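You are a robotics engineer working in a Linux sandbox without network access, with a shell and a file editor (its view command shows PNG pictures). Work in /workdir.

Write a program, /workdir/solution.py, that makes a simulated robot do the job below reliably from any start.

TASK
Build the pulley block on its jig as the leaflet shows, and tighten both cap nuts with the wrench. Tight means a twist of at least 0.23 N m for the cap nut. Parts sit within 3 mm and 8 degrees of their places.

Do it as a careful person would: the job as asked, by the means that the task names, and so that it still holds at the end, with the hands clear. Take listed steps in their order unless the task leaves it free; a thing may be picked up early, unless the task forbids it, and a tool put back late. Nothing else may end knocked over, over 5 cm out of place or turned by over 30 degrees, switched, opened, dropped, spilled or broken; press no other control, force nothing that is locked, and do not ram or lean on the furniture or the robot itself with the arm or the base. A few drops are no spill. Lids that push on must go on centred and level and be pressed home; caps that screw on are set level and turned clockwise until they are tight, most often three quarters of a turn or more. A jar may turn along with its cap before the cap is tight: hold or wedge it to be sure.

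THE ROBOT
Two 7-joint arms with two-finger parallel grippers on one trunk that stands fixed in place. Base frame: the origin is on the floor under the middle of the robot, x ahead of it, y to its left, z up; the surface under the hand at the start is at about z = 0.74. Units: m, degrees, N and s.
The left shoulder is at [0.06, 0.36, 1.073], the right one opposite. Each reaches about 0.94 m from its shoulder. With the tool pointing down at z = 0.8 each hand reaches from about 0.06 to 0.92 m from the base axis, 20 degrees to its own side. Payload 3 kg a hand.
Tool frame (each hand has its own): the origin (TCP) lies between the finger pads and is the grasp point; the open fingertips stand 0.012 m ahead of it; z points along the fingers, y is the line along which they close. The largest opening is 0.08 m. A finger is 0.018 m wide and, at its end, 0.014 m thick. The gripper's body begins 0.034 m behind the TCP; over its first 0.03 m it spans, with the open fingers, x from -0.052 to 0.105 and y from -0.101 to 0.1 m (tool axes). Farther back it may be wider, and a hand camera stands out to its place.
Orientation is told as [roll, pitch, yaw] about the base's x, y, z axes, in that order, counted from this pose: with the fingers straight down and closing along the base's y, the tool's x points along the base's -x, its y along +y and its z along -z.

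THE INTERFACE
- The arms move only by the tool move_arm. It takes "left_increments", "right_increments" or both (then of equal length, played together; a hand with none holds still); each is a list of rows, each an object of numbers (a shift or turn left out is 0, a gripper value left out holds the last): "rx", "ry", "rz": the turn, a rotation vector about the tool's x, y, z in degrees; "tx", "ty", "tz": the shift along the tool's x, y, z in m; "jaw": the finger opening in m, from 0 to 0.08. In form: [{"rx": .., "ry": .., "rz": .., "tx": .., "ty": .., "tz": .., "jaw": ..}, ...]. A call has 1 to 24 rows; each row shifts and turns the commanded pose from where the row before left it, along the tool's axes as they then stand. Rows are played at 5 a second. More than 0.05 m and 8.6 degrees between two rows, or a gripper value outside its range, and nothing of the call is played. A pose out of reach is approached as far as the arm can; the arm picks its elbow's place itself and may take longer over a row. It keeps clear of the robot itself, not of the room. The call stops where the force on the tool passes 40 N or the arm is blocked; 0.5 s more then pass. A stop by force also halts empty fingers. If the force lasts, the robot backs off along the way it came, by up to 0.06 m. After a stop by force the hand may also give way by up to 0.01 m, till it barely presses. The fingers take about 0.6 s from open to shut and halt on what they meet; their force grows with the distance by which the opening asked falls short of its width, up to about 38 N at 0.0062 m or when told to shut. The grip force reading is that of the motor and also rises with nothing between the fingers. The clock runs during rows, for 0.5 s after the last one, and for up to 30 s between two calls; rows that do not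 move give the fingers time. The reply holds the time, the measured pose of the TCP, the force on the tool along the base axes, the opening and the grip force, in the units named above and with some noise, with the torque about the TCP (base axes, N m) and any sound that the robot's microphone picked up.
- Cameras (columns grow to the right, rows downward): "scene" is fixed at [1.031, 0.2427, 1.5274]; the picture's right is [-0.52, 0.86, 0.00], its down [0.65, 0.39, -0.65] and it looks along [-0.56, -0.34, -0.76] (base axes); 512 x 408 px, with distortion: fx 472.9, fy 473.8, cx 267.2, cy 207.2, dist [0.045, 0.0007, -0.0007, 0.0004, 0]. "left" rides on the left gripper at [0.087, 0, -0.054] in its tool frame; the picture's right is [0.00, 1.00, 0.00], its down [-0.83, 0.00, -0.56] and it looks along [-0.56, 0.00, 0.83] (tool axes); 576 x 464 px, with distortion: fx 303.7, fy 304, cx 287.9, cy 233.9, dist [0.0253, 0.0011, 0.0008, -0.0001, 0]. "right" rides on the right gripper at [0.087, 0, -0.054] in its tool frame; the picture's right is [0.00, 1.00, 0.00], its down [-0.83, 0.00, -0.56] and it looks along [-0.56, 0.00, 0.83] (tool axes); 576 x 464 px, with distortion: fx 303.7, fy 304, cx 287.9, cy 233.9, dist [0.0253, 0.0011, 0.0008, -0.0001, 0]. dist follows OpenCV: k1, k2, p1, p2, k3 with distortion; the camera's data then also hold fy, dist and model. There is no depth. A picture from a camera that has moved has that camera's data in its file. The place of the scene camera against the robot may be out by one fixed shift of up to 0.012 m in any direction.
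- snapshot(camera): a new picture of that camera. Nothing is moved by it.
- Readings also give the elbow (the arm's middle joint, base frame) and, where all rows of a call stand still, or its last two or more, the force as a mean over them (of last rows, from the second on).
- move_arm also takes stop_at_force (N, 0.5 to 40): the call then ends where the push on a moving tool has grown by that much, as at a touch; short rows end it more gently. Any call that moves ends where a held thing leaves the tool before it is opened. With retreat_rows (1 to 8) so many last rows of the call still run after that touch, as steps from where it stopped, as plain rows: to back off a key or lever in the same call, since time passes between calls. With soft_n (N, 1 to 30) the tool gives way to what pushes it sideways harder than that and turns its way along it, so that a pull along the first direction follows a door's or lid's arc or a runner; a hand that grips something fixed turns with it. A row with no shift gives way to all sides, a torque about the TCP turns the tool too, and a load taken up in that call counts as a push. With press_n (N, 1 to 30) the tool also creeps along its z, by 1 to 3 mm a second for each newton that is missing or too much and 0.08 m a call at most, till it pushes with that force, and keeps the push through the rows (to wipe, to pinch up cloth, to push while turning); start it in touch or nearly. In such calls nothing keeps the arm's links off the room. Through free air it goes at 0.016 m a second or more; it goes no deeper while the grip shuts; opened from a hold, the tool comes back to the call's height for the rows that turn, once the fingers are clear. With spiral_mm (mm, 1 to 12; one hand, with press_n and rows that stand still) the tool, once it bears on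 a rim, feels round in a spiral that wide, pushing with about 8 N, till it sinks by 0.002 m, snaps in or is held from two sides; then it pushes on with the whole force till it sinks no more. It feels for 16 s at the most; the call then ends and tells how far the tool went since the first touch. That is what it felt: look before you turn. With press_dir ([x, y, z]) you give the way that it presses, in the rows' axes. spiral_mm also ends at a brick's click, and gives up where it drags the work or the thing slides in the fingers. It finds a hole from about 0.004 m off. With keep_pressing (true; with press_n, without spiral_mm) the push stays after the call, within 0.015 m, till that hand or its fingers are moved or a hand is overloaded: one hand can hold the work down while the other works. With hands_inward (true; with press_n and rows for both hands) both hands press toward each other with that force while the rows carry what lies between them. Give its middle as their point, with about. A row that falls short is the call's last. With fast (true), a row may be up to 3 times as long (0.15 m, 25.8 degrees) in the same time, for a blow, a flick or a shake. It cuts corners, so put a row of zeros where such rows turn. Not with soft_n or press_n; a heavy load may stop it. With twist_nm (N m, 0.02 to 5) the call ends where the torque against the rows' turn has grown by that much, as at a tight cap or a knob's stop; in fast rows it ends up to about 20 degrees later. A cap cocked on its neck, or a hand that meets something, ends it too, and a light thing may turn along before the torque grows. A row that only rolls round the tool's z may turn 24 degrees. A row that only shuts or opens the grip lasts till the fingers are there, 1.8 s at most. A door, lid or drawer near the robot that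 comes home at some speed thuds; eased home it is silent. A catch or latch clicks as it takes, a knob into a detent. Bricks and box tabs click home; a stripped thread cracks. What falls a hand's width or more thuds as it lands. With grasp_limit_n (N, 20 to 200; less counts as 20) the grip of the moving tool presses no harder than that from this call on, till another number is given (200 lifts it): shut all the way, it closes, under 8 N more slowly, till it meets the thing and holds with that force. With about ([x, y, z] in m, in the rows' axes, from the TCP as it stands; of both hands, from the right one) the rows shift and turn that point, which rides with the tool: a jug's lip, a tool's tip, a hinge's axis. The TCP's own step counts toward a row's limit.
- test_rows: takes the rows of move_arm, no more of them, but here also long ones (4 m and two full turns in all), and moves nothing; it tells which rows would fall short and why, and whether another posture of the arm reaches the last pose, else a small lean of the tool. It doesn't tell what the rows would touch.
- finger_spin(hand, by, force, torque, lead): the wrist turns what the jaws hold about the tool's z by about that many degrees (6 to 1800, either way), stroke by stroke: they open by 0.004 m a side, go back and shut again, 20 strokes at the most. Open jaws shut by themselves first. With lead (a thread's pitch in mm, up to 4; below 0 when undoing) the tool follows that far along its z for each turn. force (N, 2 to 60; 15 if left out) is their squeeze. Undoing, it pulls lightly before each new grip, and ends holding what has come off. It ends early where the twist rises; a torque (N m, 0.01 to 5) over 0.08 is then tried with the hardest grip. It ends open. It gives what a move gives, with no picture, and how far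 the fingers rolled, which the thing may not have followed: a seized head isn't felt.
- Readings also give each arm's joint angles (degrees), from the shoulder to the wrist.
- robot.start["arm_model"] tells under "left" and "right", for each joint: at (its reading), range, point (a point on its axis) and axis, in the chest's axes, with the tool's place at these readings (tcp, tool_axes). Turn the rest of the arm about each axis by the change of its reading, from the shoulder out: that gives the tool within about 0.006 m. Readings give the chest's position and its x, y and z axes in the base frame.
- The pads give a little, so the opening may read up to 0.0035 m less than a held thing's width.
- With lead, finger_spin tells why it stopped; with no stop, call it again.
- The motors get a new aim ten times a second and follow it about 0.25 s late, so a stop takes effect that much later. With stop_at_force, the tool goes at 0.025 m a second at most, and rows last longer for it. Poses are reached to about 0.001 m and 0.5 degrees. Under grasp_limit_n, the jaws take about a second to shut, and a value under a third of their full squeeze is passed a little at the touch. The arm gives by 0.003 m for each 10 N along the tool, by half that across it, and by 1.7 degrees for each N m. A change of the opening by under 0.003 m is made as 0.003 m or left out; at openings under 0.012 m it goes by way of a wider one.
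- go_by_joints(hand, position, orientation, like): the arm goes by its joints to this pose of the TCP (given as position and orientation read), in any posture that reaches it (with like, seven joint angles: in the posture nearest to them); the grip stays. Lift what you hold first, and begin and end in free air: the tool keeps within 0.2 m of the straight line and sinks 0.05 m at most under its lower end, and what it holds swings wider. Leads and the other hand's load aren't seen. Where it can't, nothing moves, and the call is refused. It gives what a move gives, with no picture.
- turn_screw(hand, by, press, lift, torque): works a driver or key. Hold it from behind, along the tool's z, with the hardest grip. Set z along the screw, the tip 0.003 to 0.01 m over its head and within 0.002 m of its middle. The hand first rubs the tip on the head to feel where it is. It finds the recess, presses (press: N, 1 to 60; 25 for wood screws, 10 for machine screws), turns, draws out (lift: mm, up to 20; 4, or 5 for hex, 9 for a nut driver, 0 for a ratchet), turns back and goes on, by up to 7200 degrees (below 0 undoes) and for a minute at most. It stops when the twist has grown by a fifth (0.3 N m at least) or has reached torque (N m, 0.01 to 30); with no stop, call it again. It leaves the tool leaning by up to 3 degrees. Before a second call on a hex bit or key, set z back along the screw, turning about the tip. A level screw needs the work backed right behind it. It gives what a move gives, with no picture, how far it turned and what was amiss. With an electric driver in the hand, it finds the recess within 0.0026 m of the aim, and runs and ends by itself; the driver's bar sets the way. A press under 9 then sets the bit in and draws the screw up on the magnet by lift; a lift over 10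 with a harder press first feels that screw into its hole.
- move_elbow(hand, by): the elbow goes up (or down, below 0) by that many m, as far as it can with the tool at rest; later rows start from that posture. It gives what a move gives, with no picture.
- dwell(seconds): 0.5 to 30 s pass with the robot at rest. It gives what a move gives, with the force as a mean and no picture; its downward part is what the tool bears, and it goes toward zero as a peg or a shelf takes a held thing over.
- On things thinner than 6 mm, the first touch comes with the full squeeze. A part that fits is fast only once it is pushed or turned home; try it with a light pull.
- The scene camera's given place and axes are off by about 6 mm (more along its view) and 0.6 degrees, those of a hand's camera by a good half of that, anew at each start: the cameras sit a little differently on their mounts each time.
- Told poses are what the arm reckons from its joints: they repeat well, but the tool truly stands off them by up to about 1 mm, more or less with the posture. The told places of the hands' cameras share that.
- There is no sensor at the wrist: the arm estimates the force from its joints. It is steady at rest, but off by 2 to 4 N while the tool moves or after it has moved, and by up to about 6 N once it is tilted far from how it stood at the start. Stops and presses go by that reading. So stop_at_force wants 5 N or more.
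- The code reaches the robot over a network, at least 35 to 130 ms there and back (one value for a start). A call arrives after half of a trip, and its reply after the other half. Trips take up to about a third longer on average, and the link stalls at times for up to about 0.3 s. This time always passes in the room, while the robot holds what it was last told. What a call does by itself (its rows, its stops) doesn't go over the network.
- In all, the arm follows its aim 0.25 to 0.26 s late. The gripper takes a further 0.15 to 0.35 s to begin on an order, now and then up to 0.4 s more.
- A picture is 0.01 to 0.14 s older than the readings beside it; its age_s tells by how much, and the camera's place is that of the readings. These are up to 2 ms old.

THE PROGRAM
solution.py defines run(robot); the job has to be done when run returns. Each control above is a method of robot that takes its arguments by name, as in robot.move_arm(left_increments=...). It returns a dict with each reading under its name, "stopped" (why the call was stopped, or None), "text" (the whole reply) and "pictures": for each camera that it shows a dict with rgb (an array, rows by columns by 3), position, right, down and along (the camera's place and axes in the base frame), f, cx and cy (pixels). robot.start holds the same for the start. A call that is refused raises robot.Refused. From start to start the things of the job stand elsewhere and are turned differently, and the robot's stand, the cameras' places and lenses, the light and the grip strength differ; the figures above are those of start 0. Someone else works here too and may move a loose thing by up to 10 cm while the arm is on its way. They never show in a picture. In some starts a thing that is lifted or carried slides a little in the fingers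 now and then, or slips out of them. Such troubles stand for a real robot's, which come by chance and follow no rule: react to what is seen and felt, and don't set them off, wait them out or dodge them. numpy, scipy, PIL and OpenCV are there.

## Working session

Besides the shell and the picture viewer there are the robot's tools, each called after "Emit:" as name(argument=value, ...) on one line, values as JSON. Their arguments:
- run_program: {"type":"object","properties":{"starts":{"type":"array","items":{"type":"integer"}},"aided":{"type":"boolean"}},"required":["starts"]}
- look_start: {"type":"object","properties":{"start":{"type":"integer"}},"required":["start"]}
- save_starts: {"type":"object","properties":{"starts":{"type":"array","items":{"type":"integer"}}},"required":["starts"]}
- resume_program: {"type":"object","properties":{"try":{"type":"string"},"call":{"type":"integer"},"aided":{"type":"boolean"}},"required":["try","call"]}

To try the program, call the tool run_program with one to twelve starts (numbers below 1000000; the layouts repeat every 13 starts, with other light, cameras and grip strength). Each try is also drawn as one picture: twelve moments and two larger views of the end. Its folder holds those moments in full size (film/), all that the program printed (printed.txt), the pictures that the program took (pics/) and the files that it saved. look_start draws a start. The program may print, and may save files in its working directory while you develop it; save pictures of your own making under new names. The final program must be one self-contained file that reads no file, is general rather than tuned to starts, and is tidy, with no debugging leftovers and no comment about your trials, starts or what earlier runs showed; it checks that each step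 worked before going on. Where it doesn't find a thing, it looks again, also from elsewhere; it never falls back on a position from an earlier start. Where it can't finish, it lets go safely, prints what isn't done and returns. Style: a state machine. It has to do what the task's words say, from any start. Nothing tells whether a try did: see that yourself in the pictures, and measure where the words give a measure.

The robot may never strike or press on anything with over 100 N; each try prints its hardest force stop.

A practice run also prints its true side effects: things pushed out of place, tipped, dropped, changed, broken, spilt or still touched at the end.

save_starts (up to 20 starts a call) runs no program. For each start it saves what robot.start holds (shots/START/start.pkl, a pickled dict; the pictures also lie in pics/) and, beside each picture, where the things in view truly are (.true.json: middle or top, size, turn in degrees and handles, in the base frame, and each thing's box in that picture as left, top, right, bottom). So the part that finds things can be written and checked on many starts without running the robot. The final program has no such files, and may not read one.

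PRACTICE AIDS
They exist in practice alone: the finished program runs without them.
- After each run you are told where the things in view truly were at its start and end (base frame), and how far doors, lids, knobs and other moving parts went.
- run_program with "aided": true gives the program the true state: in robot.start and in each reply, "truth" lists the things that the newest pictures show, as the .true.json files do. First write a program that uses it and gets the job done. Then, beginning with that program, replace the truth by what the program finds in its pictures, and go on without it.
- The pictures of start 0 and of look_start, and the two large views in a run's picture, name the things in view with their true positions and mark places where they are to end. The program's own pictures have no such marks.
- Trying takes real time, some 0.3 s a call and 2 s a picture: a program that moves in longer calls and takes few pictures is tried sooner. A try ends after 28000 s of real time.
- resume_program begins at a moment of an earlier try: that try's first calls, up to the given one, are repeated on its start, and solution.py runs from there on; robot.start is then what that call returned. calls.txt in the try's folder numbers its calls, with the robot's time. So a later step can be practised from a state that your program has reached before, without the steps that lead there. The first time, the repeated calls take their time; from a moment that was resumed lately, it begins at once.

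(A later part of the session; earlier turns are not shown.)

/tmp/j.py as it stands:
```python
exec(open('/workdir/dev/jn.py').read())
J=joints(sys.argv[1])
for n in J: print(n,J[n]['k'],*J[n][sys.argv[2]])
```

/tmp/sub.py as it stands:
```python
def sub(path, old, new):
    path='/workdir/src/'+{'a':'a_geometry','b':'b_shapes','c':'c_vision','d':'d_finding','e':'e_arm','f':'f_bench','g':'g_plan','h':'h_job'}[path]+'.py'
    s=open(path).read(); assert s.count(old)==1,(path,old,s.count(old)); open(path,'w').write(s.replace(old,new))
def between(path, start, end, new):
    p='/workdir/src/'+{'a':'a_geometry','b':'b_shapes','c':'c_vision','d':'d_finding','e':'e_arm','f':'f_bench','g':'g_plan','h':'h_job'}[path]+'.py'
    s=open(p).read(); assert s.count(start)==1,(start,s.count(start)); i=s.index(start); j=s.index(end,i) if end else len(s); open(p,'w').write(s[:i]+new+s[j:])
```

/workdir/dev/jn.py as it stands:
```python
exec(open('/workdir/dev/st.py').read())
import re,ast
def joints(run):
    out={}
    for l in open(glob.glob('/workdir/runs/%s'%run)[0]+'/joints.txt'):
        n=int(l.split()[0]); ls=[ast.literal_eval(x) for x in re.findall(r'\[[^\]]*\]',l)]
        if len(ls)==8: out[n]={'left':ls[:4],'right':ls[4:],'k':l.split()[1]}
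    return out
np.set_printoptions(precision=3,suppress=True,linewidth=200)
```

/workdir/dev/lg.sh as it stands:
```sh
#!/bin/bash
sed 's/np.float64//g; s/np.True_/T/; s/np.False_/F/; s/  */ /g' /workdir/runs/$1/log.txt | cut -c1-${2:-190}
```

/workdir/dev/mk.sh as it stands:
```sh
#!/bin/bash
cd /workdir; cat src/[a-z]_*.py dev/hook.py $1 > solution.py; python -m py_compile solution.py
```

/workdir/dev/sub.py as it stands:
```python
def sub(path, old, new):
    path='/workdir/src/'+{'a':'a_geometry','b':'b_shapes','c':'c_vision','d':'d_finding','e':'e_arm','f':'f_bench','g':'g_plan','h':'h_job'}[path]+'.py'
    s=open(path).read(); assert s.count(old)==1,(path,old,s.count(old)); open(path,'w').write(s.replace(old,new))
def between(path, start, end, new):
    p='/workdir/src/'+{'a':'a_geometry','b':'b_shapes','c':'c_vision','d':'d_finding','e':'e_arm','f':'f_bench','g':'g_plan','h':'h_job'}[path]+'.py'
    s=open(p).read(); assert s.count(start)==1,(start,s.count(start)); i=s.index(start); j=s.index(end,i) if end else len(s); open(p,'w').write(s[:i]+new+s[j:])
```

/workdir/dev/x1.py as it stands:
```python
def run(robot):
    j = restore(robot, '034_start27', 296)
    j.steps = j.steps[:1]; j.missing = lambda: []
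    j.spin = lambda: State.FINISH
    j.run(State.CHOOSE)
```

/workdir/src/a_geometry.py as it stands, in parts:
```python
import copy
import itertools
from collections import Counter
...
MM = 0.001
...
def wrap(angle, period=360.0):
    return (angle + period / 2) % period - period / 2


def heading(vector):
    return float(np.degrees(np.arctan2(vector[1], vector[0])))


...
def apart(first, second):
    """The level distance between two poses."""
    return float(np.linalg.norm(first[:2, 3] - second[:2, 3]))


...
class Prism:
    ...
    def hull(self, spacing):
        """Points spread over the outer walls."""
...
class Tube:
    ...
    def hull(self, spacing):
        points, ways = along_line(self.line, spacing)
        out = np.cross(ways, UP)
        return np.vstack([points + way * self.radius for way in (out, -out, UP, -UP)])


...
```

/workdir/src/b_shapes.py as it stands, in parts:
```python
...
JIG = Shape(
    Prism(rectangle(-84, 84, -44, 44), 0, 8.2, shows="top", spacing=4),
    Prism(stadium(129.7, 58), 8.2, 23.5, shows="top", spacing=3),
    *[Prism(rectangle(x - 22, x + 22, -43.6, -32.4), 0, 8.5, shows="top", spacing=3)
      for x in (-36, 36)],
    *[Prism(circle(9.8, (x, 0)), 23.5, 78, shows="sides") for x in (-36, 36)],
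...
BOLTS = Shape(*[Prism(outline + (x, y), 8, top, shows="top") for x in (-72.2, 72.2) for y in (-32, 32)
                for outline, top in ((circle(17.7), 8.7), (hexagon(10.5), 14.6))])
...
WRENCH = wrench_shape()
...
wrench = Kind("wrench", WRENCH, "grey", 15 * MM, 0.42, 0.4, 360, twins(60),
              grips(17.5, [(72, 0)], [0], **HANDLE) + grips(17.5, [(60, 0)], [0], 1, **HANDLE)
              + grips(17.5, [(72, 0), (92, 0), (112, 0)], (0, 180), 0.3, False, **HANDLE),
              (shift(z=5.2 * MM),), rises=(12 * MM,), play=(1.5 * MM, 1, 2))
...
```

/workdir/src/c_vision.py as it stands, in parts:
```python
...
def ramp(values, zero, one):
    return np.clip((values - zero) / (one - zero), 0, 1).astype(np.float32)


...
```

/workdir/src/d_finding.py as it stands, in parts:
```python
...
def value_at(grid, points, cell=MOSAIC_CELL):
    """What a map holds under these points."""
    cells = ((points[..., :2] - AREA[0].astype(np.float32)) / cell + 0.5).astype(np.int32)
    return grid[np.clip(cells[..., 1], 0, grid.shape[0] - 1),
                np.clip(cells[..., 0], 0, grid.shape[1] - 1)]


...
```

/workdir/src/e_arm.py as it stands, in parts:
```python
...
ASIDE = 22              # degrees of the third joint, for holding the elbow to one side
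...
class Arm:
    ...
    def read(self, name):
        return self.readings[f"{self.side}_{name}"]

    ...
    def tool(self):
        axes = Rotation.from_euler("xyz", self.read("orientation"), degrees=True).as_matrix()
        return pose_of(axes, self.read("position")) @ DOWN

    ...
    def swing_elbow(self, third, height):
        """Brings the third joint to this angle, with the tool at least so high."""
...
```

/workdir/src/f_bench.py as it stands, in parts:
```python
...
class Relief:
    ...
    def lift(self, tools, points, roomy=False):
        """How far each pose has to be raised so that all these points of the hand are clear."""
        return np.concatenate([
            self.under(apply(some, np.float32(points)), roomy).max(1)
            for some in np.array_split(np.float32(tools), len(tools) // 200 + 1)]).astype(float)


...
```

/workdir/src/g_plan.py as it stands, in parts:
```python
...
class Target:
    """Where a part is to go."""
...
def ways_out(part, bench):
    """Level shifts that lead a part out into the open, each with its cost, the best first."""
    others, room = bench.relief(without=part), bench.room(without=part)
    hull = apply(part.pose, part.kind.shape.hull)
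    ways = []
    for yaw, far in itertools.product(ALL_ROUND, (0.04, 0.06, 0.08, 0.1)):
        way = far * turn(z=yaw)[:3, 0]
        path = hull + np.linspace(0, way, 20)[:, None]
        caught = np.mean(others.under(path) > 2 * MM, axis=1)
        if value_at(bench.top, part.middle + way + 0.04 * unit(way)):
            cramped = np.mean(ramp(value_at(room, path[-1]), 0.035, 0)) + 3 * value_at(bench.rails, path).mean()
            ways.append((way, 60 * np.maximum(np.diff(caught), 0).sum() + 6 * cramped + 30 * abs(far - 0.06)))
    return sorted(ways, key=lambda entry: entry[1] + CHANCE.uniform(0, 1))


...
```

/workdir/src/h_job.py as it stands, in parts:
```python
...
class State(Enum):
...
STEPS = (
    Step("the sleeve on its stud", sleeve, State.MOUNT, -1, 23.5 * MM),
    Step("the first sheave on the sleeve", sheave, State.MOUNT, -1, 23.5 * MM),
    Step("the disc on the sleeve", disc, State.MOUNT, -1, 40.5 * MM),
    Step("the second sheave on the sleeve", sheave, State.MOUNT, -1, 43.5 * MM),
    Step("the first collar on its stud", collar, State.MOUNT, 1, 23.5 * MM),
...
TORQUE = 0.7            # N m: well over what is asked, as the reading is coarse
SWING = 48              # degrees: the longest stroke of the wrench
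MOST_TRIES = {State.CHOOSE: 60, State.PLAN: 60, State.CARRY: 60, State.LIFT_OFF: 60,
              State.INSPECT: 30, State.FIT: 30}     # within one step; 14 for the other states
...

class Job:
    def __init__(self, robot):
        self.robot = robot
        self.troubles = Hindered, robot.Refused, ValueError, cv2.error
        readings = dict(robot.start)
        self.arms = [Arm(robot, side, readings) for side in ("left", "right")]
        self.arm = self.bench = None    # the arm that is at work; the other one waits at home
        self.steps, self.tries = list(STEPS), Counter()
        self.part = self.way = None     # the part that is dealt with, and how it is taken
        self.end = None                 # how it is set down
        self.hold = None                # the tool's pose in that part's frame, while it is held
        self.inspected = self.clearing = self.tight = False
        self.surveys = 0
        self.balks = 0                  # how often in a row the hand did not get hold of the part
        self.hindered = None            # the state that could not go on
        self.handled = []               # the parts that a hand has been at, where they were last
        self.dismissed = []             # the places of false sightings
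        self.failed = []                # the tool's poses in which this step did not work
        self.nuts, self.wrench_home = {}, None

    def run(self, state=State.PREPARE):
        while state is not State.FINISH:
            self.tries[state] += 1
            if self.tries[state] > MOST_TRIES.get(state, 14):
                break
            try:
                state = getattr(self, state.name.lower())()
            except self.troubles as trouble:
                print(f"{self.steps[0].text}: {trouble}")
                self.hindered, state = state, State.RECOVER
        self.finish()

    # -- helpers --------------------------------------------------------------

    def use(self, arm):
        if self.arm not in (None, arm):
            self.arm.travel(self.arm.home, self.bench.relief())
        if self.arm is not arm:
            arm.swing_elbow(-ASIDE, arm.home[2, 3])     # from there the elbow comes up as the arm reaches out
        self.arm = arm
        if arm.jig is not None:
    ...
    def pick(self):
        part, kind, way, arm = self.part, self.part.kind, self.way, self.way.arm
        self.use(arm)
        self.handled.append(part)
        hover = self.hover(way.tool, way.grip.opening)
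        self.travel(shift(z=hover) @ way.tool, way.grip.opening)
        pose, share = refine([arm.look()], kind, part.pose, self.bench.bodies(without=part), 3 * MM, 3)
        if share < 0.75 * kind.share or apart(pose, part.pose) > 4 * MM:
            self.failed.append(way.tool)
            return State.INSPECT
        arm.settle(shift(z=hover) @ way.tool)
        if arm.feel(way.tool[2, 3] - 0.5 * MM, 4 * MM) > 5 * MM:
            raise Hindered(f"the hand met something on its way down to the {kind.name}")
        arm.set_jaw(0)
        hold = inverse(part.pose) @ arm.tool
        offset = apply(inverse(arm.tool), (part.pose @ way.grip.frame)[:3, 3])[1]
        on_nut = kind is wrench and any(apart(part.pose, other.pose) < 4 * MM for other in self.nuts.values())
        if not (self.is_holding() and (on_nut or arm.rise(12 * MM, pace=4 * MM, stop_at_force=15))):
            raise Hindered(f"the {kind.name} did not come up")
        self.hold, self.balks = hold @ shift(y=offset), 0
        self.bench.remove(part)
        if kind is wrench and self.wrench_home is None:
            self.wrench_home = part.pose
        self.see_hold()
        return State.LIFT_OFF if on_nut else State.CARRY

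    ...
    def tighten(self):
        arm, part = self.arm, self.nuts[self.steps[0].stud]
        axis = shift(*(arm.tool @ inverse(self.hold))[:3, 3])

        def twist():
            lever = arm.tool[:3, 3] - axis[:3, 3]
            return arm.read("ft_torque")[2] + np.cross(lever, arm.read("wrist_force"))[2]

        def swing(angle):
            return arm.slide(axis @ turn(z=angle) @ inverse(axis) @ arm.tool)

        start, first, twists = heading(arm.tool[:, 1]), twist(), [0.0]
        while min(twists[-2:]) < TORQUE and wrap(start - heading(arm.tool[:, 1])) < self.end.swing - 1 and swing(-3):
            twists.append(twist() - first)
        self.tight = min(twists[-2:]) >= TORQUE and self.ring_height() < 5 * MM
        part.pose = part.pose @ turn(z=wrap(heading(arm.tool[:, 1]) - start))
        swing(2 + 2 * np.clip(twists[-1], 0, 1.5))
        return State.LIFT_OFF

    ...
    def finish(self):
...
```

```bash
cd /workdir && bash dev/lg.sh 037_start27 260; python /tmp/j.py 037_start27 right | sed -n 10,40p; awk 'length>110 {print FILENAME": "FNR": "length}' src/*.py | wc -l;  awk 'length>115 {print FILENAME": "FNR": "length}' src/*.py
```

```text
INSPECT cap nut call 0 t0 v0
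 seen v2 [('(582.1 44.5 8.6 y-85.8 t90.2)', 'true[1, 0, -1] y-176.0 t90')]
 plan ('left', '(569.7 43.6 16.4 y4.2 t150.0)', (6.7), T) 
PICK cap nut call 10 t697 v3
 refine v3 [-0.03 0.26 0.04] [-0.04 -0.19 0.08] sh 0.56 true[1, 0, -1] y-176.0 t90
 feel short -0.29 (569.0 43.9 15.6 y4.1 t149.9) [-3.6 -2.2 -0.7]
 hand v4 [0.05 0.11 0.22] mid [-0.03 -0.06 -0.32] sh 0.67 w 18.6 true[0, 0, 0] y-86.0 t90
MOUNT cap nut call 21 t724 v5
 hand v5 [ 0.03 -0.03 -0.04] mid [-0.02 0. 0.08] sh 0.82 w 18.6 true[1, 0, 0] y75.0 t1
 feel short 0.26 (677.7 -123.2 86.6 y75.4 t119.7) [ 2.1 -1.4 -0.1]
 hand v6 [0.02 0.17 0.13] mid [ 0.01 -0.01 0.14] sh 0.66 w 18.6 true[0, 0, 0] y75.0 t0
CHECK cap nut call 33 t745 v7
 stud v8 [ 0.05 0.17 0.22 0.01 0.14 -0.41] sh 0.67 true[0, 0, 0] y75.0 t0
FINISH cap nut call 37 t755 v9
14 move_arm [0.2705, -0.4989, 1.1508] [0.2, 0.3, -0.1] [-25.2, -58.3, -5.6, 153.1, -4.8, 85.5, -27.6] [-0.148, -0.2711, 1.3091]
15 move_arm [0.2705, -0.4989, 1.1508] [0.2, 0.3, -0.1] [-25.2, -58.3, -5.6, 153.1, -4.8, 85.5, -27.6] [-0.148, -0.2711, 1.3091]
16 move_arm [0.2705, -0.4989, 1.1509] [0.2, 0.3, -0.1] [-25.2, -58.3, -5.6, 153.1, -4.8, 85.5, -27.6] [-0.148, -0.2711, 1.3091]
17 move_arm [0.2705, -0.4989, 1.1508] [0.2, 0.3, -0.1] [-25.2, -58.3, -5.6, 153.1, -4.8, 85.5, -27.6] [-0.148, -0.2711, 1.3091]
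18 move_arm [0.2705, -0.4989, 1.1509] [0.2, 0.3, -0.1] [-25.2, -58.3, -5.6, 153.1, -4.8, 85.5, -27.6] [-0.148, -0.2711, 1.3091]
19 move_arm [0.2705, -0.4989, 1.1509] [0.2, 0.3, -0.1] [-25.2, -58.3, -5.6, 153.1, -4.8, 85.5, -27.6] [-0.148, -0.2711, 1.3091]
20 move_arm [0.2705, -0.4989, 1.1508] [0.2, 0.3, -0.1] [-25.2, -58.3, -5.6, 153.1, -4.8, 85.5, -27.6] [-0.148, -0.2711, 1.3091]
22 move_arm [0.2704, -0.4989, 1.1509] [0.2, 0.3, -0.1] [-25.2, -58.3, -5.6, 153.1, -4.8, 85.5, -27.6] [-0.148, -0.2711, 1.3091]
23 move_arm [0.2705, -0.4989, 1.1508] [0.2, 0.3, -0.1] [-25.2, -58.3, -5.6, 153.1, -4.8, 85.5, -27.6] [-0.148, -0.2711, 1.3091]
24 move_elbow [0.2704, -0.4991, 1.1508] [0.2, 0.3, -0.1] [-25.2, -58.3, -5.6, 153.1, -4.8, 85.5, -27.6] [-0.148, -0.2711, 1.3091]
26 move_arm [0.2705, -0.4989, 1.1509] [0.2, 0.3, -0.1] [-25.2, -58.3, -5.6, 153.1, -4.8, 85.5, -27.6] [-0.148, -0.2711, 1.3091]
27 move_arm [0.2705, -0.4989, 1.1508] [0.2, 0.3, -0.1] [-25.2, -58.3, -5.6, 153.1, -4.8, 85.5, -27.6] [-0.148, -0.2711, 1.3091]
28 move_arm [0.2705, -0.499, 1.1508] [0.2, 0.3, -0.1] [-25.2, -58.3, -5.6, 153.1, -4.8, 85.5, -27.6] [-0.148, -0.2711, 1.3091]
29 move_arm [0.2705, -0.4989, 1.1508] [0.2, 0.3, -0.1] [-25.2, -58.3, -5.6, 153.1, -4.8, 85.5, -27.6] [-0.148, -0.2711, 1.3091]
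30 move_arm [0.2706, -0.4989, 1.1508] [0.2, 0.3, -0.1] [-25.2, -58.3, -5.6, 153.1, -4.8, 85.5, -27.6] [-0.148, -0.2711, 1.3091]
32 move_arm [0.2705, -0.4989, 1.1509] [0.2, 0.3, -0.1] [-25.2, -58.3, -5.6, 153.1, -4.8, 85.5, -27.6] [-0.148, -0.2711, 1.3091]
33 move_arm [0.2705, -0.4989, 1.1508] [0.2, 0.3, -0.1] [-25.2, -58.3, -5.6, 153.1, -4.8, 85.5, -27.6] [-0.148, -0.2711, 1.3091]
34 move_arm [0.2705, -0.4988, 1.1508] [0.2, 0.3, -0.1] [-25.2, -58.3, -5.6, 153.1, -4.8, 85.5, -27.6] [-0.148, -0.2711, 1.3091]
36 move_arm [0.2705, -0.4989, 1.1509] [0.2, 0.3, -0.1] [-25.2, -58.3, -5.6, 153.1, -4.8, 85.5, -27.6] [-0.148, -0.2711, 1.3091]
38 move_arm [0.2706, -0.4989, 1.1508] [0.2, 0.3, -0.1] [-25.2, -58.3, -5.6, 153.1, -4.8, 85.5, -27.6] [-0.148, -0.2711, 1.3091]
39 move_arm [0.2705, -0.4988, 1.1509] [0.2, 0.3, -0.1] [-25.2, -58.3, -5.6, 153.1, -4.8, 85.5, -27.6] [-0.148, -0.2711, 1.3091]
40 move_elbow [0.2706, -0.4991, 1.1508] [0.1, 0.3, -0.1] [-25.2, -58.4, -5.6, 153.1, -4.8, 85.5, -27.6] [-0.148, -0.2711, 1.3091]
5
src/h_job.py: 523: 117
```

```bash
cd /workdir && cat > /tmp/e.py <<'E'
exec(open('/workdir/dev/sub.py').read())
between('h','''    def run(self, state=State.PREPARE):''','''    # -- helpers''','''    def run(self):
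        while self.state is not State.FINISH and self.tries[self.state] < MOST_TRIES.get(self.state, 14):
            self.tries[self.state] += 1
            try:
                self.state = getattr(self, self.state.name.lower())()
            except self.troubles as trouble:
                print(f"{self.steps[0].text}: {trouble}")
                self.hindered, self.state = self.state, State.RECOVER
        self.finish()

''')
sub('h','''        self.steps, self.tries = list(STEPS), Counter()
''','''        self.state, self.steps, self.tries = State.PREPARE, list(STEPS), Counter()
''')
sub('h','''class Job:
''','''class Job:
    """Each state has a method of its name, which does the work and returns the next state."""

''')
sub('h','''        while min(twists[-2:]) < TORQUE and wrap(start - heading(arm.tool[:, 1])) < self.end.swing - 1 and swing(-3):
''','''        while (min(twists[-2:]) < TORQUE and wrap(start - heading(arm.tool[:, 1])) < self.end.swing - 1
               and swing(-3)):
''')
sub('a','''import copy
''','''"""Builds the pulley block on its jig and tightens both cap nuts with the wrench.

The hand cameras are calibrated against the jig, and the table is surveyed with them. Each part is
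found by fitting its shape to the edges in the pictures, measured again in the fingers, lowered
onto its stud and seen to sit there before the next one is taken. The state machine that does
this is the class Job, at the end of the file.
"""

import copy
''')
E
python /tmp/e.py; awk 'length>108 {print FILENAME": "FNR": "$0}' src/*.py; python -m pyflakes --version; python -m pycodestyle --version; python -m flake8 --version
```

```text
src/f_bench.py: 59:         return [(JIG, self.jig), (BOLTS, self.jig)] + [part.body for part in self.mounted if part is not without]
src/g_plan.py: 100:                  + (others.lift(tools, points, roomy=True) > 2 * MM) + 2 * np.maximum(lifts - grip.slack, 0) / MM)
src/g_plan.py: 176:             cramped = np.mean(ramp(value_at(room, path[-1]), 0.035, 0)) + 3 * value_at(bench.rails, path).mean()
src/g_plan.py: 177:             ways.append((way, 60 * np.maximum(np.diff(caught), 0).sum() + 6 * cramped + 30 * abs(far - 0.06)))
src/h_job.py: 59: SURVEY_SPOTS = [(x, -0.02) for x in (0.3, 0.12, -0.06, -0.24)] + [(x, -0.19) for x in (-0.24, -0.06, 0.12, 0.3)]
src/h_job.py: 110:             arm.swing_elbow(-ASIDE, arm.home[2, 3])     # from there the elbow comes up as the arm reaches out
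src/h_job.py: 166:             return Target(ring @ wrench.twins, 0.5 * MM, True, SWING, WRENCH.hull[WRENCH.hull[:, 0] > 0.025])
src/h_job.py: 381:         on_nut = kind is wrench and any(apart(part.pose, other.pose) < 4 * MM for other in self.nuts.values())
python3.13: No module named pyflakes
python3.13: No module named pycodestyle
python3.13: No module named flake8
```

```bash
cd /workdir && cat > /tmp/e.py <<'E'
exec(open('/workdir/dev/sub.py').read())
sub('f','''        return [(JIG, self.jig), (BOLTS, self.jig)] + [part.body for part in self.mounted if part is not without]
''','''        return [(JIG, self.jig), (BOLTS, self.jig),
                *(part.body for part in self.mounted if part is not without)]
''')
sub('g','''                 + (others.lift(tools, points, roomy=True) > 2 * MM) + 2 * np.maximum(lifts - grip.slack, 0) / MM)
''','''                 + (others.lift(tools, points, roomy=True) > 2 * MM)
                 + 2 * np.maximum(lifts - grip.slack, 0) / MM)
''')
between('g','''            cramped = np.mean(ramp(value_at(room, path[-1])''','''    return sorted(ways, key=lambda entry''','''            cramped = np.mean(ramp(value_at(room, path[-1]), 0.035, 0))
            ways.append((way, 60 * np.maximum(np.diff(caught), 0).sum() + 6 * cramped
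                         + 18 * value_at(bench.rails, path).mean() + 30 * abs(far - 0.06)))
''')
sub('h','''SURVEY_SPOTS = [(x, -0.02) for x in (0.3, 0.12, -0.06, -0.24)] + [(x, -0.19) for x in (-0.24, -0.06, 0.12, 0.3)]
''','''SURVEY_SPOTS = ([(x, -0.02) for x in (0.3, 0.12, -0.06, -0.24)]
                + [(x, -0.19) for x in (-0.24, -0.06, 0.12, 0.3)])      # in the jig's frame
''')
sub('h','''            arm.swing_elbow(-ASIDE, arm.home[2, 3])     # from there the elbow comes up as the arm reaches out
''','''            arm.swing_elbow(-ASIDE, arm.home[2, 3])     # so that it comes up as the arm reaches out
''')
sub('h','''            return Target(ring @ wrench.twins, 0.5 * MM, True, SWING, WRENCH.hull[WRENCH.hull[:, 0] > 0.025])
''','''            handle = WRENCH.hull[WRENCH.hull[:, 0] > 0.025]
            return Target(ring @ wrench.twins, 0.5 * MM, True, SWING, handle)
''')
sub('h','''        on_nut = kind is wrench and any(apart(part.pose, other.pose) < 4 * MM for other in self.nuts.values())
''','''        on_nut = kind is wrench and any(apart(part.pose, cap.pose) < 4 * MM for cap in self.nuts.values())
''')
E
python /tmp/e.py; bash dev/mk.sh; (python dev/dry.py 1 5 > /tmp/d1.txt 2>&1 & python dev/dry.py 8 14 > /tmp/d2.txt 2>&1; wait); tail -30 /tmp/d1.txt /tmp/d2.txt | cut -c1-220
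```

```text
tail: option used in invalid context -- 3
```

```bash
cd /workdir && cat /tmp/d1.txt /tmp/d2.txt | cut -c1-200 | tail -n 70
```

```text
Traceback (most recent call last):
  File "/workdir/dev/dry.py", line 33, in <module>
    j.run(State.CHOOSE); print(n,' '.join(j.out),'%.0fs'%(time.time()-t),flush=True)
    ~~~~~^^^^^^^^^^^^^^
TypeError: Job.run() takes 1 positional argument but 2 were given
Traceback (most recent call last):
  File "/workdir/dev/dry.py", line 33, in <module>
    j.run(State.CHOOSE); print(n,' '.join(j.out),'%.0fs'%(time.time()-t),flush=True)
    ~~~~~^^^^^^^^^^^^^^
TypeError: Job.run() takes 1 positional argument but 2 were given
```

```bash
cd /workdir && sed -i 's/j.run(State.CHOOSE)/j.state=State.CHOOSE; j.run()/' dev/dry.py dev/x1.py; (python dev/dry.py 1 5 > /tmp/d1.txt 2>&1 & python dev/dry.py 8 14 > /tmp/d2.txt 2>&1; wait); cat /tmp/d1.txt /tmp/d2.txt | cut -c1-600 | tail -n 70
```

```text
1 eeve r30 c4.3 | eave r0 c2.4 | disc r0 c2.1 | eave r0 c0.2 | llar r22 c4.7 | hook r0 c2.1 | llar r0 c1.6 | late r0 c0.9 |  nut l30 c7.4 |  nut l45 c6.2 | ench r8 c4.4x72 fit c0.4 y-179 s48 fit c0.4 y46 s48 back t5 +0 OK 26s
5 llar l0 c1.7 LAY(460,-40,y-90,t0) eeve l0 c0.0 | eave r0 c2.1 | disc r0 c0.6 | eave l0 c0.7 | llar r8 c3.9 | hook r8 c2.6 | llar r0 c0.6 | late r0 c3.3 |  nut r45 c6.0 |  nut r30 c5.8 | ench r8 c3.4x72 fit c0.4 y177 s48 fit c0.4 y33 s48 back t6 +0 OK 42s
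8  nut l16 c4.4 LAY(610,54,y120,t90) eeve l0 c1.1 | eave l0 c1.5 | disc l0 c0.4 | eave r22 c6.3 | llar r0 c2.4 | hook r0 c1.9 | llar r8 c2.0 | late r0 c0.9 |  nut l45 c6.2 |  nut r38 c10.2 | ench r18 c4.3x72 LAY(740,87,y-149,t0) ench r0 c2.2x72 fit c0.0 y140 s48 fit c0.0 y15 s48 back t22 +1 OK 61s
14 ench r8 c4.2x72 fit c0.4 y175 s48 fit c0.4 y35 s48 back t5 +0 OK 4s
```

Emit:
run_program(starts=[40,41,42,43,44])

```text
start 40: the program ran to its end; ended at 975 s after 335 calls; force stops 0; side effects: none; picture: runs/038_start40/film.png
truly, at the start (base frame, m): long axle sleeve middle [0.875, -0.053, 0.758], turned -159.0 degrees; nylon sheave middle [0.749, 0.01, 0.748], turned -25.0 degrees; short collar middle [0.545, -0.227, 0.746], turned 81.0 degrees; nylon sheave middle [0.627, -0.055, 0.748], turned 159.0 degrees; short collar middle [0.675, -0.233, 0.746], turned -40.0 degrees; divider disc middle [0.502, 0.0, 0.748], turned 175.0 degrees; cheek plate middle [0.34, 0.035, 0.752], turned 180.0 degrees; lifting hook middle [0.414, -0.098, 0.747], turned -162.0 degrees; cap nut middle [0.547, 0.092, 0.748], turned -121.0 degrees; cap nut middle [0.572, 0.044, 0.748], turned -176.0 degrees; leaflet middle [0.506, -0.37, 0.873], turned -177.0 degrees; ignition lead boot middle [0.565, -0.563, 0.747], turned 180.0 degrees; wrench middle [0.385, -0.19, 0.755], turned -180.0 degrees; ignition lead boot middle [0.625, -0.563, 0.747], turned 180.0 degrees
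truly, at the end (base frame, m): long axle sleeve middle [0.875, -0.053, 0.758], turned -159.0 degrees; nylon sheave middle [0.749, 0.01, 0.748], turned -25.0 degrees; short collar middle [0.545, -0.227, 0.746], turned 81.0 degrees; nylon sheave middle [0.627, -0.055, 0.748], turned 159.0 degrees; short collar middle [0.675, -0.233, 0.746], turned -40.0 degrees; divider disc middle [0.502, 0.0, 0.748], turned 175.0 degrees; cheek plate middle [0.34, 0.035, 0.752], turned 180.0 degrees; lifting hook middle [0.414, -0.098, 0.747], turned -162.0 degrees; cap nut middle [0.547, 0.092, 0.748], turned -121.0 degrees; cap nut middle [0.572, 0.044, 0.748], turned -176.0 degrees; leaflet middle [0.506, -0.37, 0.873], turned -177.0 degrees
the sleeve on its stud: the hand fell short of its goal
the sleeve on its stud: the hand fell short of its goal
the sleeve on its stud: the hand fell short of its goal
the sleeve on its stud: the hand fell short of its goal
the sleeve on its stud: the hand fell short of its goal
the sleeve on its stud: the hand fell short of its goal
the sleeve on its stud: the hand fell short of its goal
the sleeve on its stud: the hand fell short of its goal
the sleeve on its stud: the hand fell short of its goal
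the sleeve on its stud: the hand fell short of its goal
the sleeve on its stud: the hand fell short of its goal
the sleeve on its stud: the hand fell short of its goal
the sleeve on its stud: the hand fell short of its goal
the sleeve on its stud: the hand fell short of its goal
Not done: the sleeve on its stud
Not done: the first sheave on the sleeve
Not done: the disc on the sleeve
Not done: the second sheave on the sleeve
Not done: the first collar on its stud
Not done: the hook on its stud
Not done: the second collar on its stud
Not done: the cheek plate on both studs
Not done: a cap nut over the sheaves
Not done: a cap nut over the hook
Not done: tightening the nut over the hook
Not done: tightening the nut over the sheaves
Not done: the wrench back in its place

start 41: the program ran to its end; ended at 1091 s after 340 calls; force stops 0; side effects: none; picture: runs/038_start41/film.png
truly, at the start (base frame, m): long axle sleeve middle [0.884, 0.157, 0.758], turned -106.0 degrees; nylon sheave middle [0.854, -0.052, 0.748], turned 88.0 degrees; short collar middle [0.802, 0.072, 0.746], turned 101.0 degrees; nylon sheave middle [0.697, 0.101, 0.748], turned -105.0 degrees; short collar middle [0.662, 0.18, 0.746], turned -130.0 degrees; divider disc middle [0.477, 0.042, 0.741], turned -172.0 degrees; cheek plate middle [0.34, 0.135, 0.752], turned 180.0 degrees; lifting hook middle [0.293, 0.019, 0.747], turned -105.0 degrees; cap nut middle [0.369, -0.024, 0.748], turned -24.0 degrees; cap nut middle [0.541, 0.17, 0.748], turned -88.0 degrees; leaflet middle [0.507, -0.271, 0.873], turned -174.0 degrees; ignition lead boot middle [0.625, -0.463, 0.747], turned 180.0 degrees
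truly, at the end (base frame, m): long axle sleeve middle [0.884, 0.157, 0.758], turned -106.0 degrees; nylon sheave middle [0.854, -0.052, 0.748], turned 88.0 degrees; short collar middle [0.802, 0.072, 0.746], turned 101.0 degrees; nylon sheave middle [0.697, 0.101, 0.748], turned -105.0 degrees; short collar middle [0.662, 0.18, 0.746], turned -130.0 degrees; divider disc middle [0.477, 0.042, 0.741], turned -172.0 degrees; cheek plate middle [0.34, 0.135, 0.752], turned 180.0 degrees; lifting hook middle [0.293, 0.019, 0.747], turned -105.0 degrees; cap nut middle [0.369, -0.024, 0.748], turned -24.0 degrees; cap nut middle [0.541, 0.17, 0.748], turned -88.0 degrees
the sleeve on its stud: the hand fell short of its goal
the sleeve on its stud: the hand fell short of its goal
the sleeve on its stud: the hand fell short of its goal
the sleeve on its stud: the hand fell short of its goal
the sleeve on its stud: the hand fell short of its goal
the sleeve on its stud: the hand fell short of its goal
the sleeve on its stud: the hand fell short of its goal
the sleeve on its stud: the hand fell short of its goal
the sleeve on its stud: the hand fell short of its goal
the sleeve on its stud: the hand fell short of its goal
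the sleeve on its stud: the hand fell short of its goal
the sleeve on its stud: the hand fell short of its goal
the sleeve on its stud: the hand fell short of its goal
the sleeve on its stud: the hand fell short of its goal
Not done: the sleeve on its stud
Not done: the first sheave on the sleeve
Not done: the disc on the sleeve
Not done: the second sheave on the sleeve
Not done: the first collar on its stud
Not done: the hook on its stud
Not done: the second collar on its stud
Not done: the cheek plate on both studs
Not done: a cap nut over the sheaves
Not done: a cap nut over the hook
Not done: tightening the nut over the hook
Not done: tightening the nut over the sheaves
Not done: the wrench back in its place

start 42: the program ran to its end; ended at 2605 s after 852 calls; force stops 0; side effects: none; picture: runs/038_start42/film.png
truly, at the start (base frame, m): long axle sleeve middle [0.722, 0.214, 0.758], turned 71.0 degrees; nylon sheave middle [0.592, 0.149, 0.748], turned -110.0 degrees; short collar middle [0.586, -0.047, 0.746], turned -149.0 degrees; nylon sheave middle [0.831, 0.2, 0.748], turned 38.0 degrees; short collar middle [0.566, 0.223, 0.746], turned -124.0 degrees; divider disc middle [0.416, 0.146, 0.748], turned 180.0 degrees; cheek plate middle [0.263, 0.148, 0.749], turned -179.0 degrees; lifting hook middle [0.429, 0.053, 0.747], turned 0.0 degrees; cap nut middle [0.753, 0.027, 0.748], turned 13.0 degrees; cap nut middle [0.848, -0.003, 0.748], turned 90.0 degrees; leaflet middle [0.429, -0.204, 0.873], turned -174.0 degrees; wrench middle [0.335, -0.04, 0.755], turned -180.0 degrees
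truly, at the end (base frame, m): nylon sheave middle [0.626, 0.02, 0.772], turned 71.0 degrees; nylon sheave middle [0.626, 0.02, 0.792], turned -142.0 degrees; divider disc middle [0.627, 0.02, 0.782], turned 135.0 degrees; cheek plate middle [0.59, 0.02, 0.803], turned 180.0 degrees; lifting hook middle [0.516, 0.022, 0.782], turned -180.0 degrees; cap nut middle [0.626, 0.02, 0.815], turned 86.0 degrees; cap nut middle [0.848, -0.003, 0.748], turned 90.0 degrees
the sleeve on its stud: the hand fell short of its goal
the sleeve on its stud: the hand fell short of its goal
the sleeve on its stud: the hand fell short of its goal
the sleeve on its stud: the hand fell short of its goal
the sleeve on its stud: the hand fell short of its goal
the sleeve on its stud: the hand fell short of its goal
a cap nut over the hook: the hand fell short of its goal
a cap nut over the hook: the hand fell short of its goal
a cap nut over the hook: the hand fell short of its goal
a cap nut over the hook: the hand fell short of its goal
a cap nut over the hook: the hand fell short of its goal
a cap nut over the hook: the hand fell short of its goal
a cap nut over the hook: the hand fell short of its goal
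a cap nut over the hook: the hand fell short of its goal
a cap nut over the hook: the hand fell short of its goal
a cap nut over the hook: the hand fell short of its goal
a cap nut over the hook: the hand fell short of its goal
a cap nut over the hook: the hand fell short of its goal
a cap nut over the hook: the hand fell short of its goal
a cap nut over the hook: the hand fell short of its goal
a cap nut over the hook: the hand fell short of its goal
Not done: a cap nut over the hook
Not done: tightening the nut over the hook
Not done: tightening the nut over the sheaves
Not done: the wrench back in its place

start 43: the program ran to its end; ended at 658 s after 290 calls; force stops 0; side effects: none; picture: runs/038_start43/film.png
truly, at the start (base frame, m): long axle sleeve middle [0.804, -0.213, 0.758], turned 37.0 degrees; nylon sheave middle [0.693, -0.075, 0.748], turned -41.0 degrees; short collar middle [0.641, -0.191, 0.746], turned -6.0 degrees; nylon sheave middle [0.579, -0.208, 0.748], turned 175.0 degrees; short collar middle [0.626, -0.115, 0.746], turned 174.0 degrees; divider disc middle [0.699, -0.297, 0.741], turned -68.0 degrees; cheek plate middle [0.615, -0.41, 0.752], turned -90.0 degrees; lifting hook middle [0.759, -0.423, 0.747], turned 107.0 degrees; cap nut middle [0.745, 0.162, 0.748], turned -106.0 degrees; cap nut middle [0.64, 0.147, 0.748], turned 94.0 degrees; blue dripper middle [0.6, 0.22, 0.754], turned -90.0 degrees; red dripper middle [0.68, 0.17, 0.754], turned -90.0 degrees; yellow dripper middle [0.6, 0.34, 0.754], turned -90.0 degrees; blanking cap middle [0.68, 0.29, 0.75], turned -90.0 degrees; wrench middle [0.84, -0.365, 0.755], turned -90.0 degrees
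truly, at the end (base frame, m): long axle sleeve middle [0.804, -0.213, 0.758], turned 37.0 degrees; nylon sheave middle [0.693, -0.075, 0.748], turned -41.0 degrees; short collar middle [0.641, -0.191, 0.746], turned -6.0 degrees; nylon sheave middle [0.579, -0.208, 0.748], turned 175.0 degrees; short collar middle [0.626, -0.115, 0.746], turned 174.0 degrees; divider disc middle [0.699, -0.297, 0.741], turned -68.0 degrees; cheek plate middle [0.615, -0.41, 0.752], turned -90.0 degrees; lifting hook middle [0.759, -0.423, 0.747], turned 107.0 degrees; cap nut middle [0.745, 0.162, 0.748], turned -106.0 degrees; cap nut middle [0.64, 0.147, 0.748], turned 94.0 degrees
the sleeve on its stud: the hand fell short of its goal
the sleeve on its stud: the hand fell short of its goal
the sleeve on its stud: the hand fell short of its goal
the sleeve on its stud: the hand fell short of its goal
the sleeve on its stud: the hand fell short of its goal
the sleeve on its stud: the hand fell short of its goal
the sleeve on its stud: the hand fell short of its goal
the sleeve on its stud: the hand fell short of its goal
the sleeve on its stud: the hand fell short of its goal
the sleeve on its stud: the hand fell short of its goal
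the sleeve on its stud: the hand fell short of its goal
the sleeve on its stud: the hand fell short of its goal
the sleeve on its stud: the hand fell short of its goal
the sleeve on its stud: the hand fell short of its goal
Not done: the sleeve on its stud
Not done: the first sheave on the sleeve
Not done: the disc on the sleeve
Not done: the second sheave on the sleeve
Not done: the first collar on its stud
Not done: the hook on its stud
Not done: the second collar on its stud
Not done: the cheek plate on both studs
Not done: a cap nut over the sheaves
Not done: a cap nut over the hook
Not done: tightening the nut over the hook
Not done: tightening the nut over the sheaves
Not done: the wrench back in its place

start 44: the program ran to its end; ended at 1578 s after 525 calls; force stops 0; side effects: none; picture: runs/038_start44/film.png
truly, at the start (base frame, m): long axle sleeve middle [0.416, -0.078, 0.758], turned 81.0 degrees; nylon sheave middle [0.768, -0.139, 0.748], turned -72.0 degrees; short collar middle [0.835, -0.1, 0.746], turned 176.0 degrees; nylon sheave middle [0.75, 0.05, 0.748], turned -40.0 degrees; short collar middle [0.542, -0.169, 0.746], turned -31.0 degrees; divider disc middle [0.554, -0.023, 0.741], turned -162.0 degrees; cheek plate middle [0.331, 0.073, 0.748], turned -179.0 degrees; lifting hook middle [0.328, -0.08, 0.747], turned -93.0 degrees; cap nut middle [0.67, -0.009, 0.748], turned 112.0 degrees; cap nut middle [0.618, 0.027, 0.748], turned 14.0 degrees; leaflet middle [0.501, -0.372, 0.873], turned -175.0 degrees; ignition lead boot middle [0.565, -0.563, 0.747], turned 180.0 degrees; ignition lead boot middle [0.625, -0.563, 0.747], turned 180.0 degrees; wrench middle [0.385, -0.19, 0.755], turned -180.0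 degrees
truly, at the end (base frame, m): long axle sleeve middle [0.676, -0.131, 0.782], turned -108.0 degrees; nylon sheave middle [0.676, -0.13, 0.772], turned 108.0 degrees; nylon sheave middle [0.676, -0.131, 0.792], turned -10.0 degrees; short collar middle [0.604, -0.13, 0.77], turned -121.0 degrees; divider disc middle [0.676, -0.131, 0.782], turned 63.0 degrees; cheek plate middle [0.64, -0.131, 0.803], turned 0.0 degrees; lifting hook middle [0.566, -0.128, 0.782], turned -180.0 degrees; cap nut middle [0.676, -0.13, 0.815], turned -113.0 degrees; cap nut middle [0.604, -0.13, 0.815], turned 83.0 degrees; leaflet middle [0.501, -0.372, 0.873], turned -175.0 degrees
The pulley block is built and both nuts are tight.
```

```bash
cd /workdir; for r in 40 41 43; do echo == $r; bash dev/lg.sh 038_start$r 260 | head -24; done; echo == 42; bash dev/lg.sh 038_start42 260 | grep -B4 "fell short" | head -70
```

```text
== 40
PREPARE call 0 t0 v0
 cal [ 1.68 -0.23 0.41 0.11 -0.06 0.14] (640.4 -129.5 0.0 y-179.8 t0.0) 0.82
 cal [ 2.64 0.14 -0.4 -0.19 0.1 -0.1 ] (640.5 -130.4 0.0 y-179.9 t0.0) 0.8
SURVEY call 24 t63 v9
 loose [('late', 340, 35), ('ench', 384, -190), ('hook', 416, -97), ('eave', 628, -55), ('eave', 749, 10), ('disc', 503, 0), ('eeve', 876, -53), ('llar', 675, -233), ('llar', 546, -227), (' nut', 547, 92), (' nut', 572, 44)]
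 cpu 54.08 MB 488
INSPECT sleeve call 40 t95 v17
 ! 43 move_arm [] right hand out of reach, approached as far as the arm can: row 5 (row 5: the arm is stretched; short by 0.001 m and 4.0 degrees)
 ! 48 move_arm [] right hand out of reach, approached as far as the arm can: row 10 (row 10: the arm is stretched; short by 0.002 m and 7.0 degrees)
 EXC Hindered('the hand fell short of its goal') 
RECOVER sleeve call 48 t143 v19
SURVEY call 50 t146 v19
 loose [('late', 340, 35), ('hook', 416, -97), ('eave', 749, 9), ('eave', 628, -55), ('disc', 502, 0), ('eeve', 876, -53), ('llar', 675, -233), ('llar', 546, -227), (' nut', 547, 92), (' nut', 572, 44)]
 cpu 59.33 MB 509
INSPECT sleeve call 67 t179 v27
 ! 71 move_arm [] right hand out of reach, approached as far as the arm can: row 5 (row 5: the arm is stretched; short by 0.001 m and 3.0 degrees)
 ! 76 move_arm [] right hand out of reach, approached as far as the arm can: row 10 (row 10: the arm is stretched; short by 0.003 m and 8.0 degrees)
 EXC Hindered('the hand fell short of its goal') 
RECOVER sleeve call 76 t227 v29
SURVEY call 78 t231 v29
 ! 89 move_arm [] right hand out of reach, approached as far as the arm can: row 6 (row 6: the arm is stretched; short by 0.012 m and 6.0 degrees)
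 EXC Hindered('the hand fell short of its goal') 
RECOVER call 89 t252 v34
SURVEY call 91 t256 v34
== 41
PREPARE call 0 t0 v0
 cal [ 3.25 4.3 1.6 -0.07 0.25 0.02] (640.1 -30.2 0.0 y179.9 t0.0) 0.8
 cal [-5.05 1.7 7.25 -0.21 -0.06 0.28] (640.2 -30.4 0.0 y180.0 t0.0) 0.77
SURVEY call 25 t62 v9
 loose [('late', 340, 135), ('ench', 388, -91), ('hook', 294, 20), ('eave', 697, 101), ('eave', 854, -52), ('disc', 477, 42), ('eeve', 884, 157), ('llar', 662, 180), ('llar', 802, 72), (' nut', 541, 170), (' nut', 369, -24)]
 cpu 55.21 MB 488
INSPECT sleeve call 44 t98 v17
 ! 53 move_arm [] left hand out of reach, approached as far as the arm can: row 6 (row 6: the arm is stretched; short by 0.003 m and 6.0 degrees)
 EXC Hindered('the hand fell short of its goal') 
RECOVER sleeve call 53 t150 v18
SURVEY call 55 t153 v18
 loose [('late', 340, 135), ('ench', 385, -89), ('hook', 294, 20), ('eave', 854, -52), ('eave', 697, 101), ('disc', 477, 41), ('eeve', 884, 157), ('llar', 662, 180), ('llar', 802, 72), (' nut', 541, 170), (' nut', 369, -24)]
 cpu 56.04 MB 508
INSPECT sleeve call 72 t186 v26
 ! 76 move_arm [] left hand out of reach, approached as far as the arm can: row 6 (row 6: the arm is stretched; short by 0.003 m and 7.0 degrees)
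 EXC Hindered('the hand fell short of its goal') 
RECOVER sleeve call 76 t224 v27
SURVEY call 78 t228 v27
 loose [('late', 340, 135), ('ench', 384, -91), ('hook', 294, 20), ('eave', 855, -53), ('eave', 697, 101), ('disc', 477, 41), ('eeve', 885, 157), ('llar', 662, 180), ('llar', 802, 71), (' nut', 369, -24), (' nut', 541, 169)]
 cpu 52.31 MB 508
INSPECT sleeve call 94 t256 v35
 ! 97 move_arm [] left hand out of reach, approached as far as the arm can: row 6 (row 6: the arm is stretched; short by 0.003 m and 8.0 degrees)
 EXC Hindered('the hand fell short of its goal') 
RECOVER sleeve call 97 t293 v36
== 43
PREPARE call 0 t0 v0
 ! 13 move_arm [] left hand out of reach, approached as far as the arm can: row 7 (row 7: the arm is stretched; short by 0.004 m and 4.0 degrees)
 EXC Hindered('the hand fell short of its goal') 
RECOVER call 13 t35 v4
PREPARE call 15 t38 v4
 ! 16 move_arm [] left hand out of reach, approached as far as the arm can: row 3 (row 3: the arm is stretched; short by 0.018 m and 0.0 degrees)
 ! 37 move_arm [] left hand out of reach, approached as far as the arm can: row 7 (row 7: the arm is stretched; short by 0.003 m and 4.0 degrees)
 EXC Hindered('the hand fell short of its goal') 
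RECOVER call 37 t90 v10
PREPARE call 39 t94 v10
 ! 40 move_arm [] left hand out of reach, approached as far as the arm can: row 3 (row 3: the arm is stretched; short by 0.025 m and 0.0 degrees)
 ! 55 move_arm [] left hand out of reach, approached as far as the arm can: row 7 (row 7: the arm is stretched; short by 0.003 m and 4.0 degrees)
 EXC Hindered('the hand fell short of its goal') 
RECOVER call 55 t130 v14
PREPARE call 57 t133 v14
 ! 58 move_arm [] left hand out of reach, approached as far as the arm can: row 3 (row 3: the arm is stretched; short by 0.009 m and 0.0 degrees)
 ! 79 move_arm [] left hand out of reach, approached as far as the arm can: row 7 (row 7: the arm is stretched; short by 0.002 m and 4.0 degrees)
 EXC Hindered('the hand fell short of its goal') 
RECOVER call 79 t185 v20
PREPARE call 81 t188 v20
 ! 82 move_arm [] left hand out of reach, approached as far as the arm can: row 3 (row 3: the arm is stretched; short by 0.025 m and 0.0 degrees)
 ! 97 move_arm [] left hand out of reach, approached as far as the arm can: row 7 (row 7: the arm is stretched; short by 0.004 m and 4.0 degrees)
 EXC Hindered('the hand fell short of its goal') 
RECOVER call 97 t222 v24
== 42
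 ! 69 move_arm ['stop_at_force'] stopped in row 8 (left hand): touch
 feel short 1.76 (539.9 99.3 13.0 y44.7 t179.7) [1.9 1.1 1.8]
INSPECT cap nut call 71 t185 v23
 ! 75 move_arm [] left hand out of reach, approached as far as the arm can: row 6 (row 6: the arm is stretched; short by 0.005 m and 6.0 degrees)
 EXC Hindered('the hand fell short of its goal') 
--
 loose [('late', 264, 147), ('ench', 335, -39), ('hook', 428, 53), ('eave', 592, 149), ('eave', 831, 200), ('disc', 416, 146), ('eeve', 722, 214), ('llar', 566, 223), ('llar', 540, 100), (' nut', 754, 27), (' nut', 849, -8)]
 cpu 56.5 MB 507
INSPECT cap nut call 94 t243 v32
 ! 98 move_arm [] left hand out of reach, approached as far as the arm can: row 6 (row 6: the arm is stretched; short by 0.004 m and 7.0 degrees)
 EXC Hindered('the hand fell short of its goal') 
--
 loose [('late', 263, 147), ('ench', 334, -41), ('hook', 428, 53), ('eave', 831, 200), ('eave', 592, 149), ('disc', 416, 146), ('eeve', 721, 214), ('llar', 540, 100), ('llar', 566, 223), (' nut', 754, 27), (' nut', 849, -3)]
 cpu 60.18 MB 512
INSPECT cap nut call 116 t315 v41
 ! 119 move_arm [] left hand out of reach, approached as far as the arm can: row 5 (row 5: the arm is stretched; short by 0.002 m and 3.0 degrees)
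 EXC Hindered('the hand fell short of its goal') 
--
 loose [('late', 263, 148), ('ench', 335, -39), ('hook', 428, 53), ('eave', 592, 149), ('eave', 831, 200), ('disc', 416, 145), ('eeve', 722, 214), ('llar', 566, 223), ('llar', 540, 100), (' nut', 754, 27), (' nut', 849, -3)]
 cpu 58.6 MB 512
INSPECT cap nut call 137 t387 v50
 ! 140 move_arm [] left hand out of reach, approached as far as the arm can: row 6 (row 6: the arm is stretched; short by 0.003 m and 4.0 degrees)
 EXC Hindered('the hand fell short of its goal') 
--
 loose [('late', 264, 147), ('ench', 335, -40), ('hook', 428, 53), ('eave', 592, 149), ('eave', 832, 200), ('disc', 417, 146), ('eeve', 722, 214), ('llar', 566, 223), ('llar', 540, 100), (' nut', 753, 27), (' nut', 849, -3)]
 cpu 52.32 MB 512
INSPECT cap nut call 159 t461 v59
 ! 163 move_arm [] left hand out of reach, approached as far as the arm can: row 6 (row 6: the arm is stretched; short by 0.003 m and 4.0 degrees)
 EXC Hindered('the hand fell short of its goal') 
--
 loose [('late', 263, 147), ('ench', 334, -41), ('hook', 428, 53), ('eave', 831, 200), ('eave', 592, 149), ('disc', 416, 146), ('eeve', 721, 214), ('llar', 540, 100), ('llar', 566, 223), (' nut', 754, 27), (' nut', 849, -3)]
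 cpu 60.74 MB 514
INSPECT cap nut call 181 t534 v68
 ! 184 move_arm [] left hand out of reach, approached as far as the arm can: row 5 (row 5: the arm is stretched; short by 0.002 m and 4.0 degrees)
 EXC Hindered('the hand fell short of its goal') 
--
 ! 535 finger_spin ['hand'] fingers rolled: 2.0 | strokes: 2 | stopped: the twist at the wrist rose to the torque asked for
 stud v165 [ 0.39 0.14 0.42 -0.21 -0.41 -4.16] sh 0.67 
INSPECT cap nut call 541 t1589 v166
 ! 545 move_arm [] left hand out of reach, approached as far as the arm can: row 6 (row 6: the arm is stretched; short by 0.003 m and 4.0 degrees)
 EXC Hindered('the hand fell short of its goal') 
--
 loose [('ench', 335, -39), (' nut', 849, -8)]
 cpu 41.69 MB 516
INSPECT cap nut call 564 t1637 v175
 ! 568 move_arm [] left hand out of reach, approached as far as the arm can: row 6 (row 6: the arm is stretched; short by 0.004 m and 8.0 degrees)
 EXC Hindered('the hand fell short of its goal') 
--
 loose [('ench', 334, -41), (' nut', 849, -3)]
 cpu 39.19 MB 516
INSPECT cap nut call 586 t1710 v184
 ! 589 move_arm [] left hand out of reach, approached as far as the arm can: row 6 (row 6: the arm is stretched; short by 0.002 m and 6.0 degrees)
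 EXC Hindered('the hand fell short of its goal') 
--
 loose [('ench', 335, -39), (' nut', 849, -3)]
 cpu 39.95 MB 516
INSPECT cap nut call 607 t1781 v193
 ! 610 move_arm [] left hand out of reach, approached as far as the arm can: row 6 (row 6: the arm is stretched; short by 0.003 m and 4.0 degrees)
 EXC Hindered('the hand fell short of its goal') 
--
 loose [('ench', 335, -40), (' nut', 849, -3)]
 cpu 41.83 MB 516
INSPECT cap nut call 629 t1855 v202
 ! 633 move_arm [] left hand out of reach, approached as far as the arm can: row 6 (row 6: the arm is stretched; short by 0.003 m and 5.0 degrees)
 EXC Hindered('the hand fell short of its goal') 
--
 loose [('ench', 334, -41), (' nut', 849, -3)]
 cpu 39.38 MB 516
INSPECT cap nut call 651 t1927 v211
 ! 654 move_arm [] left hand out of reach, approached as far as the arm can: row 6 (row 6: the arm is stretched; short by 0.002 m and 6.0 degrees)
```

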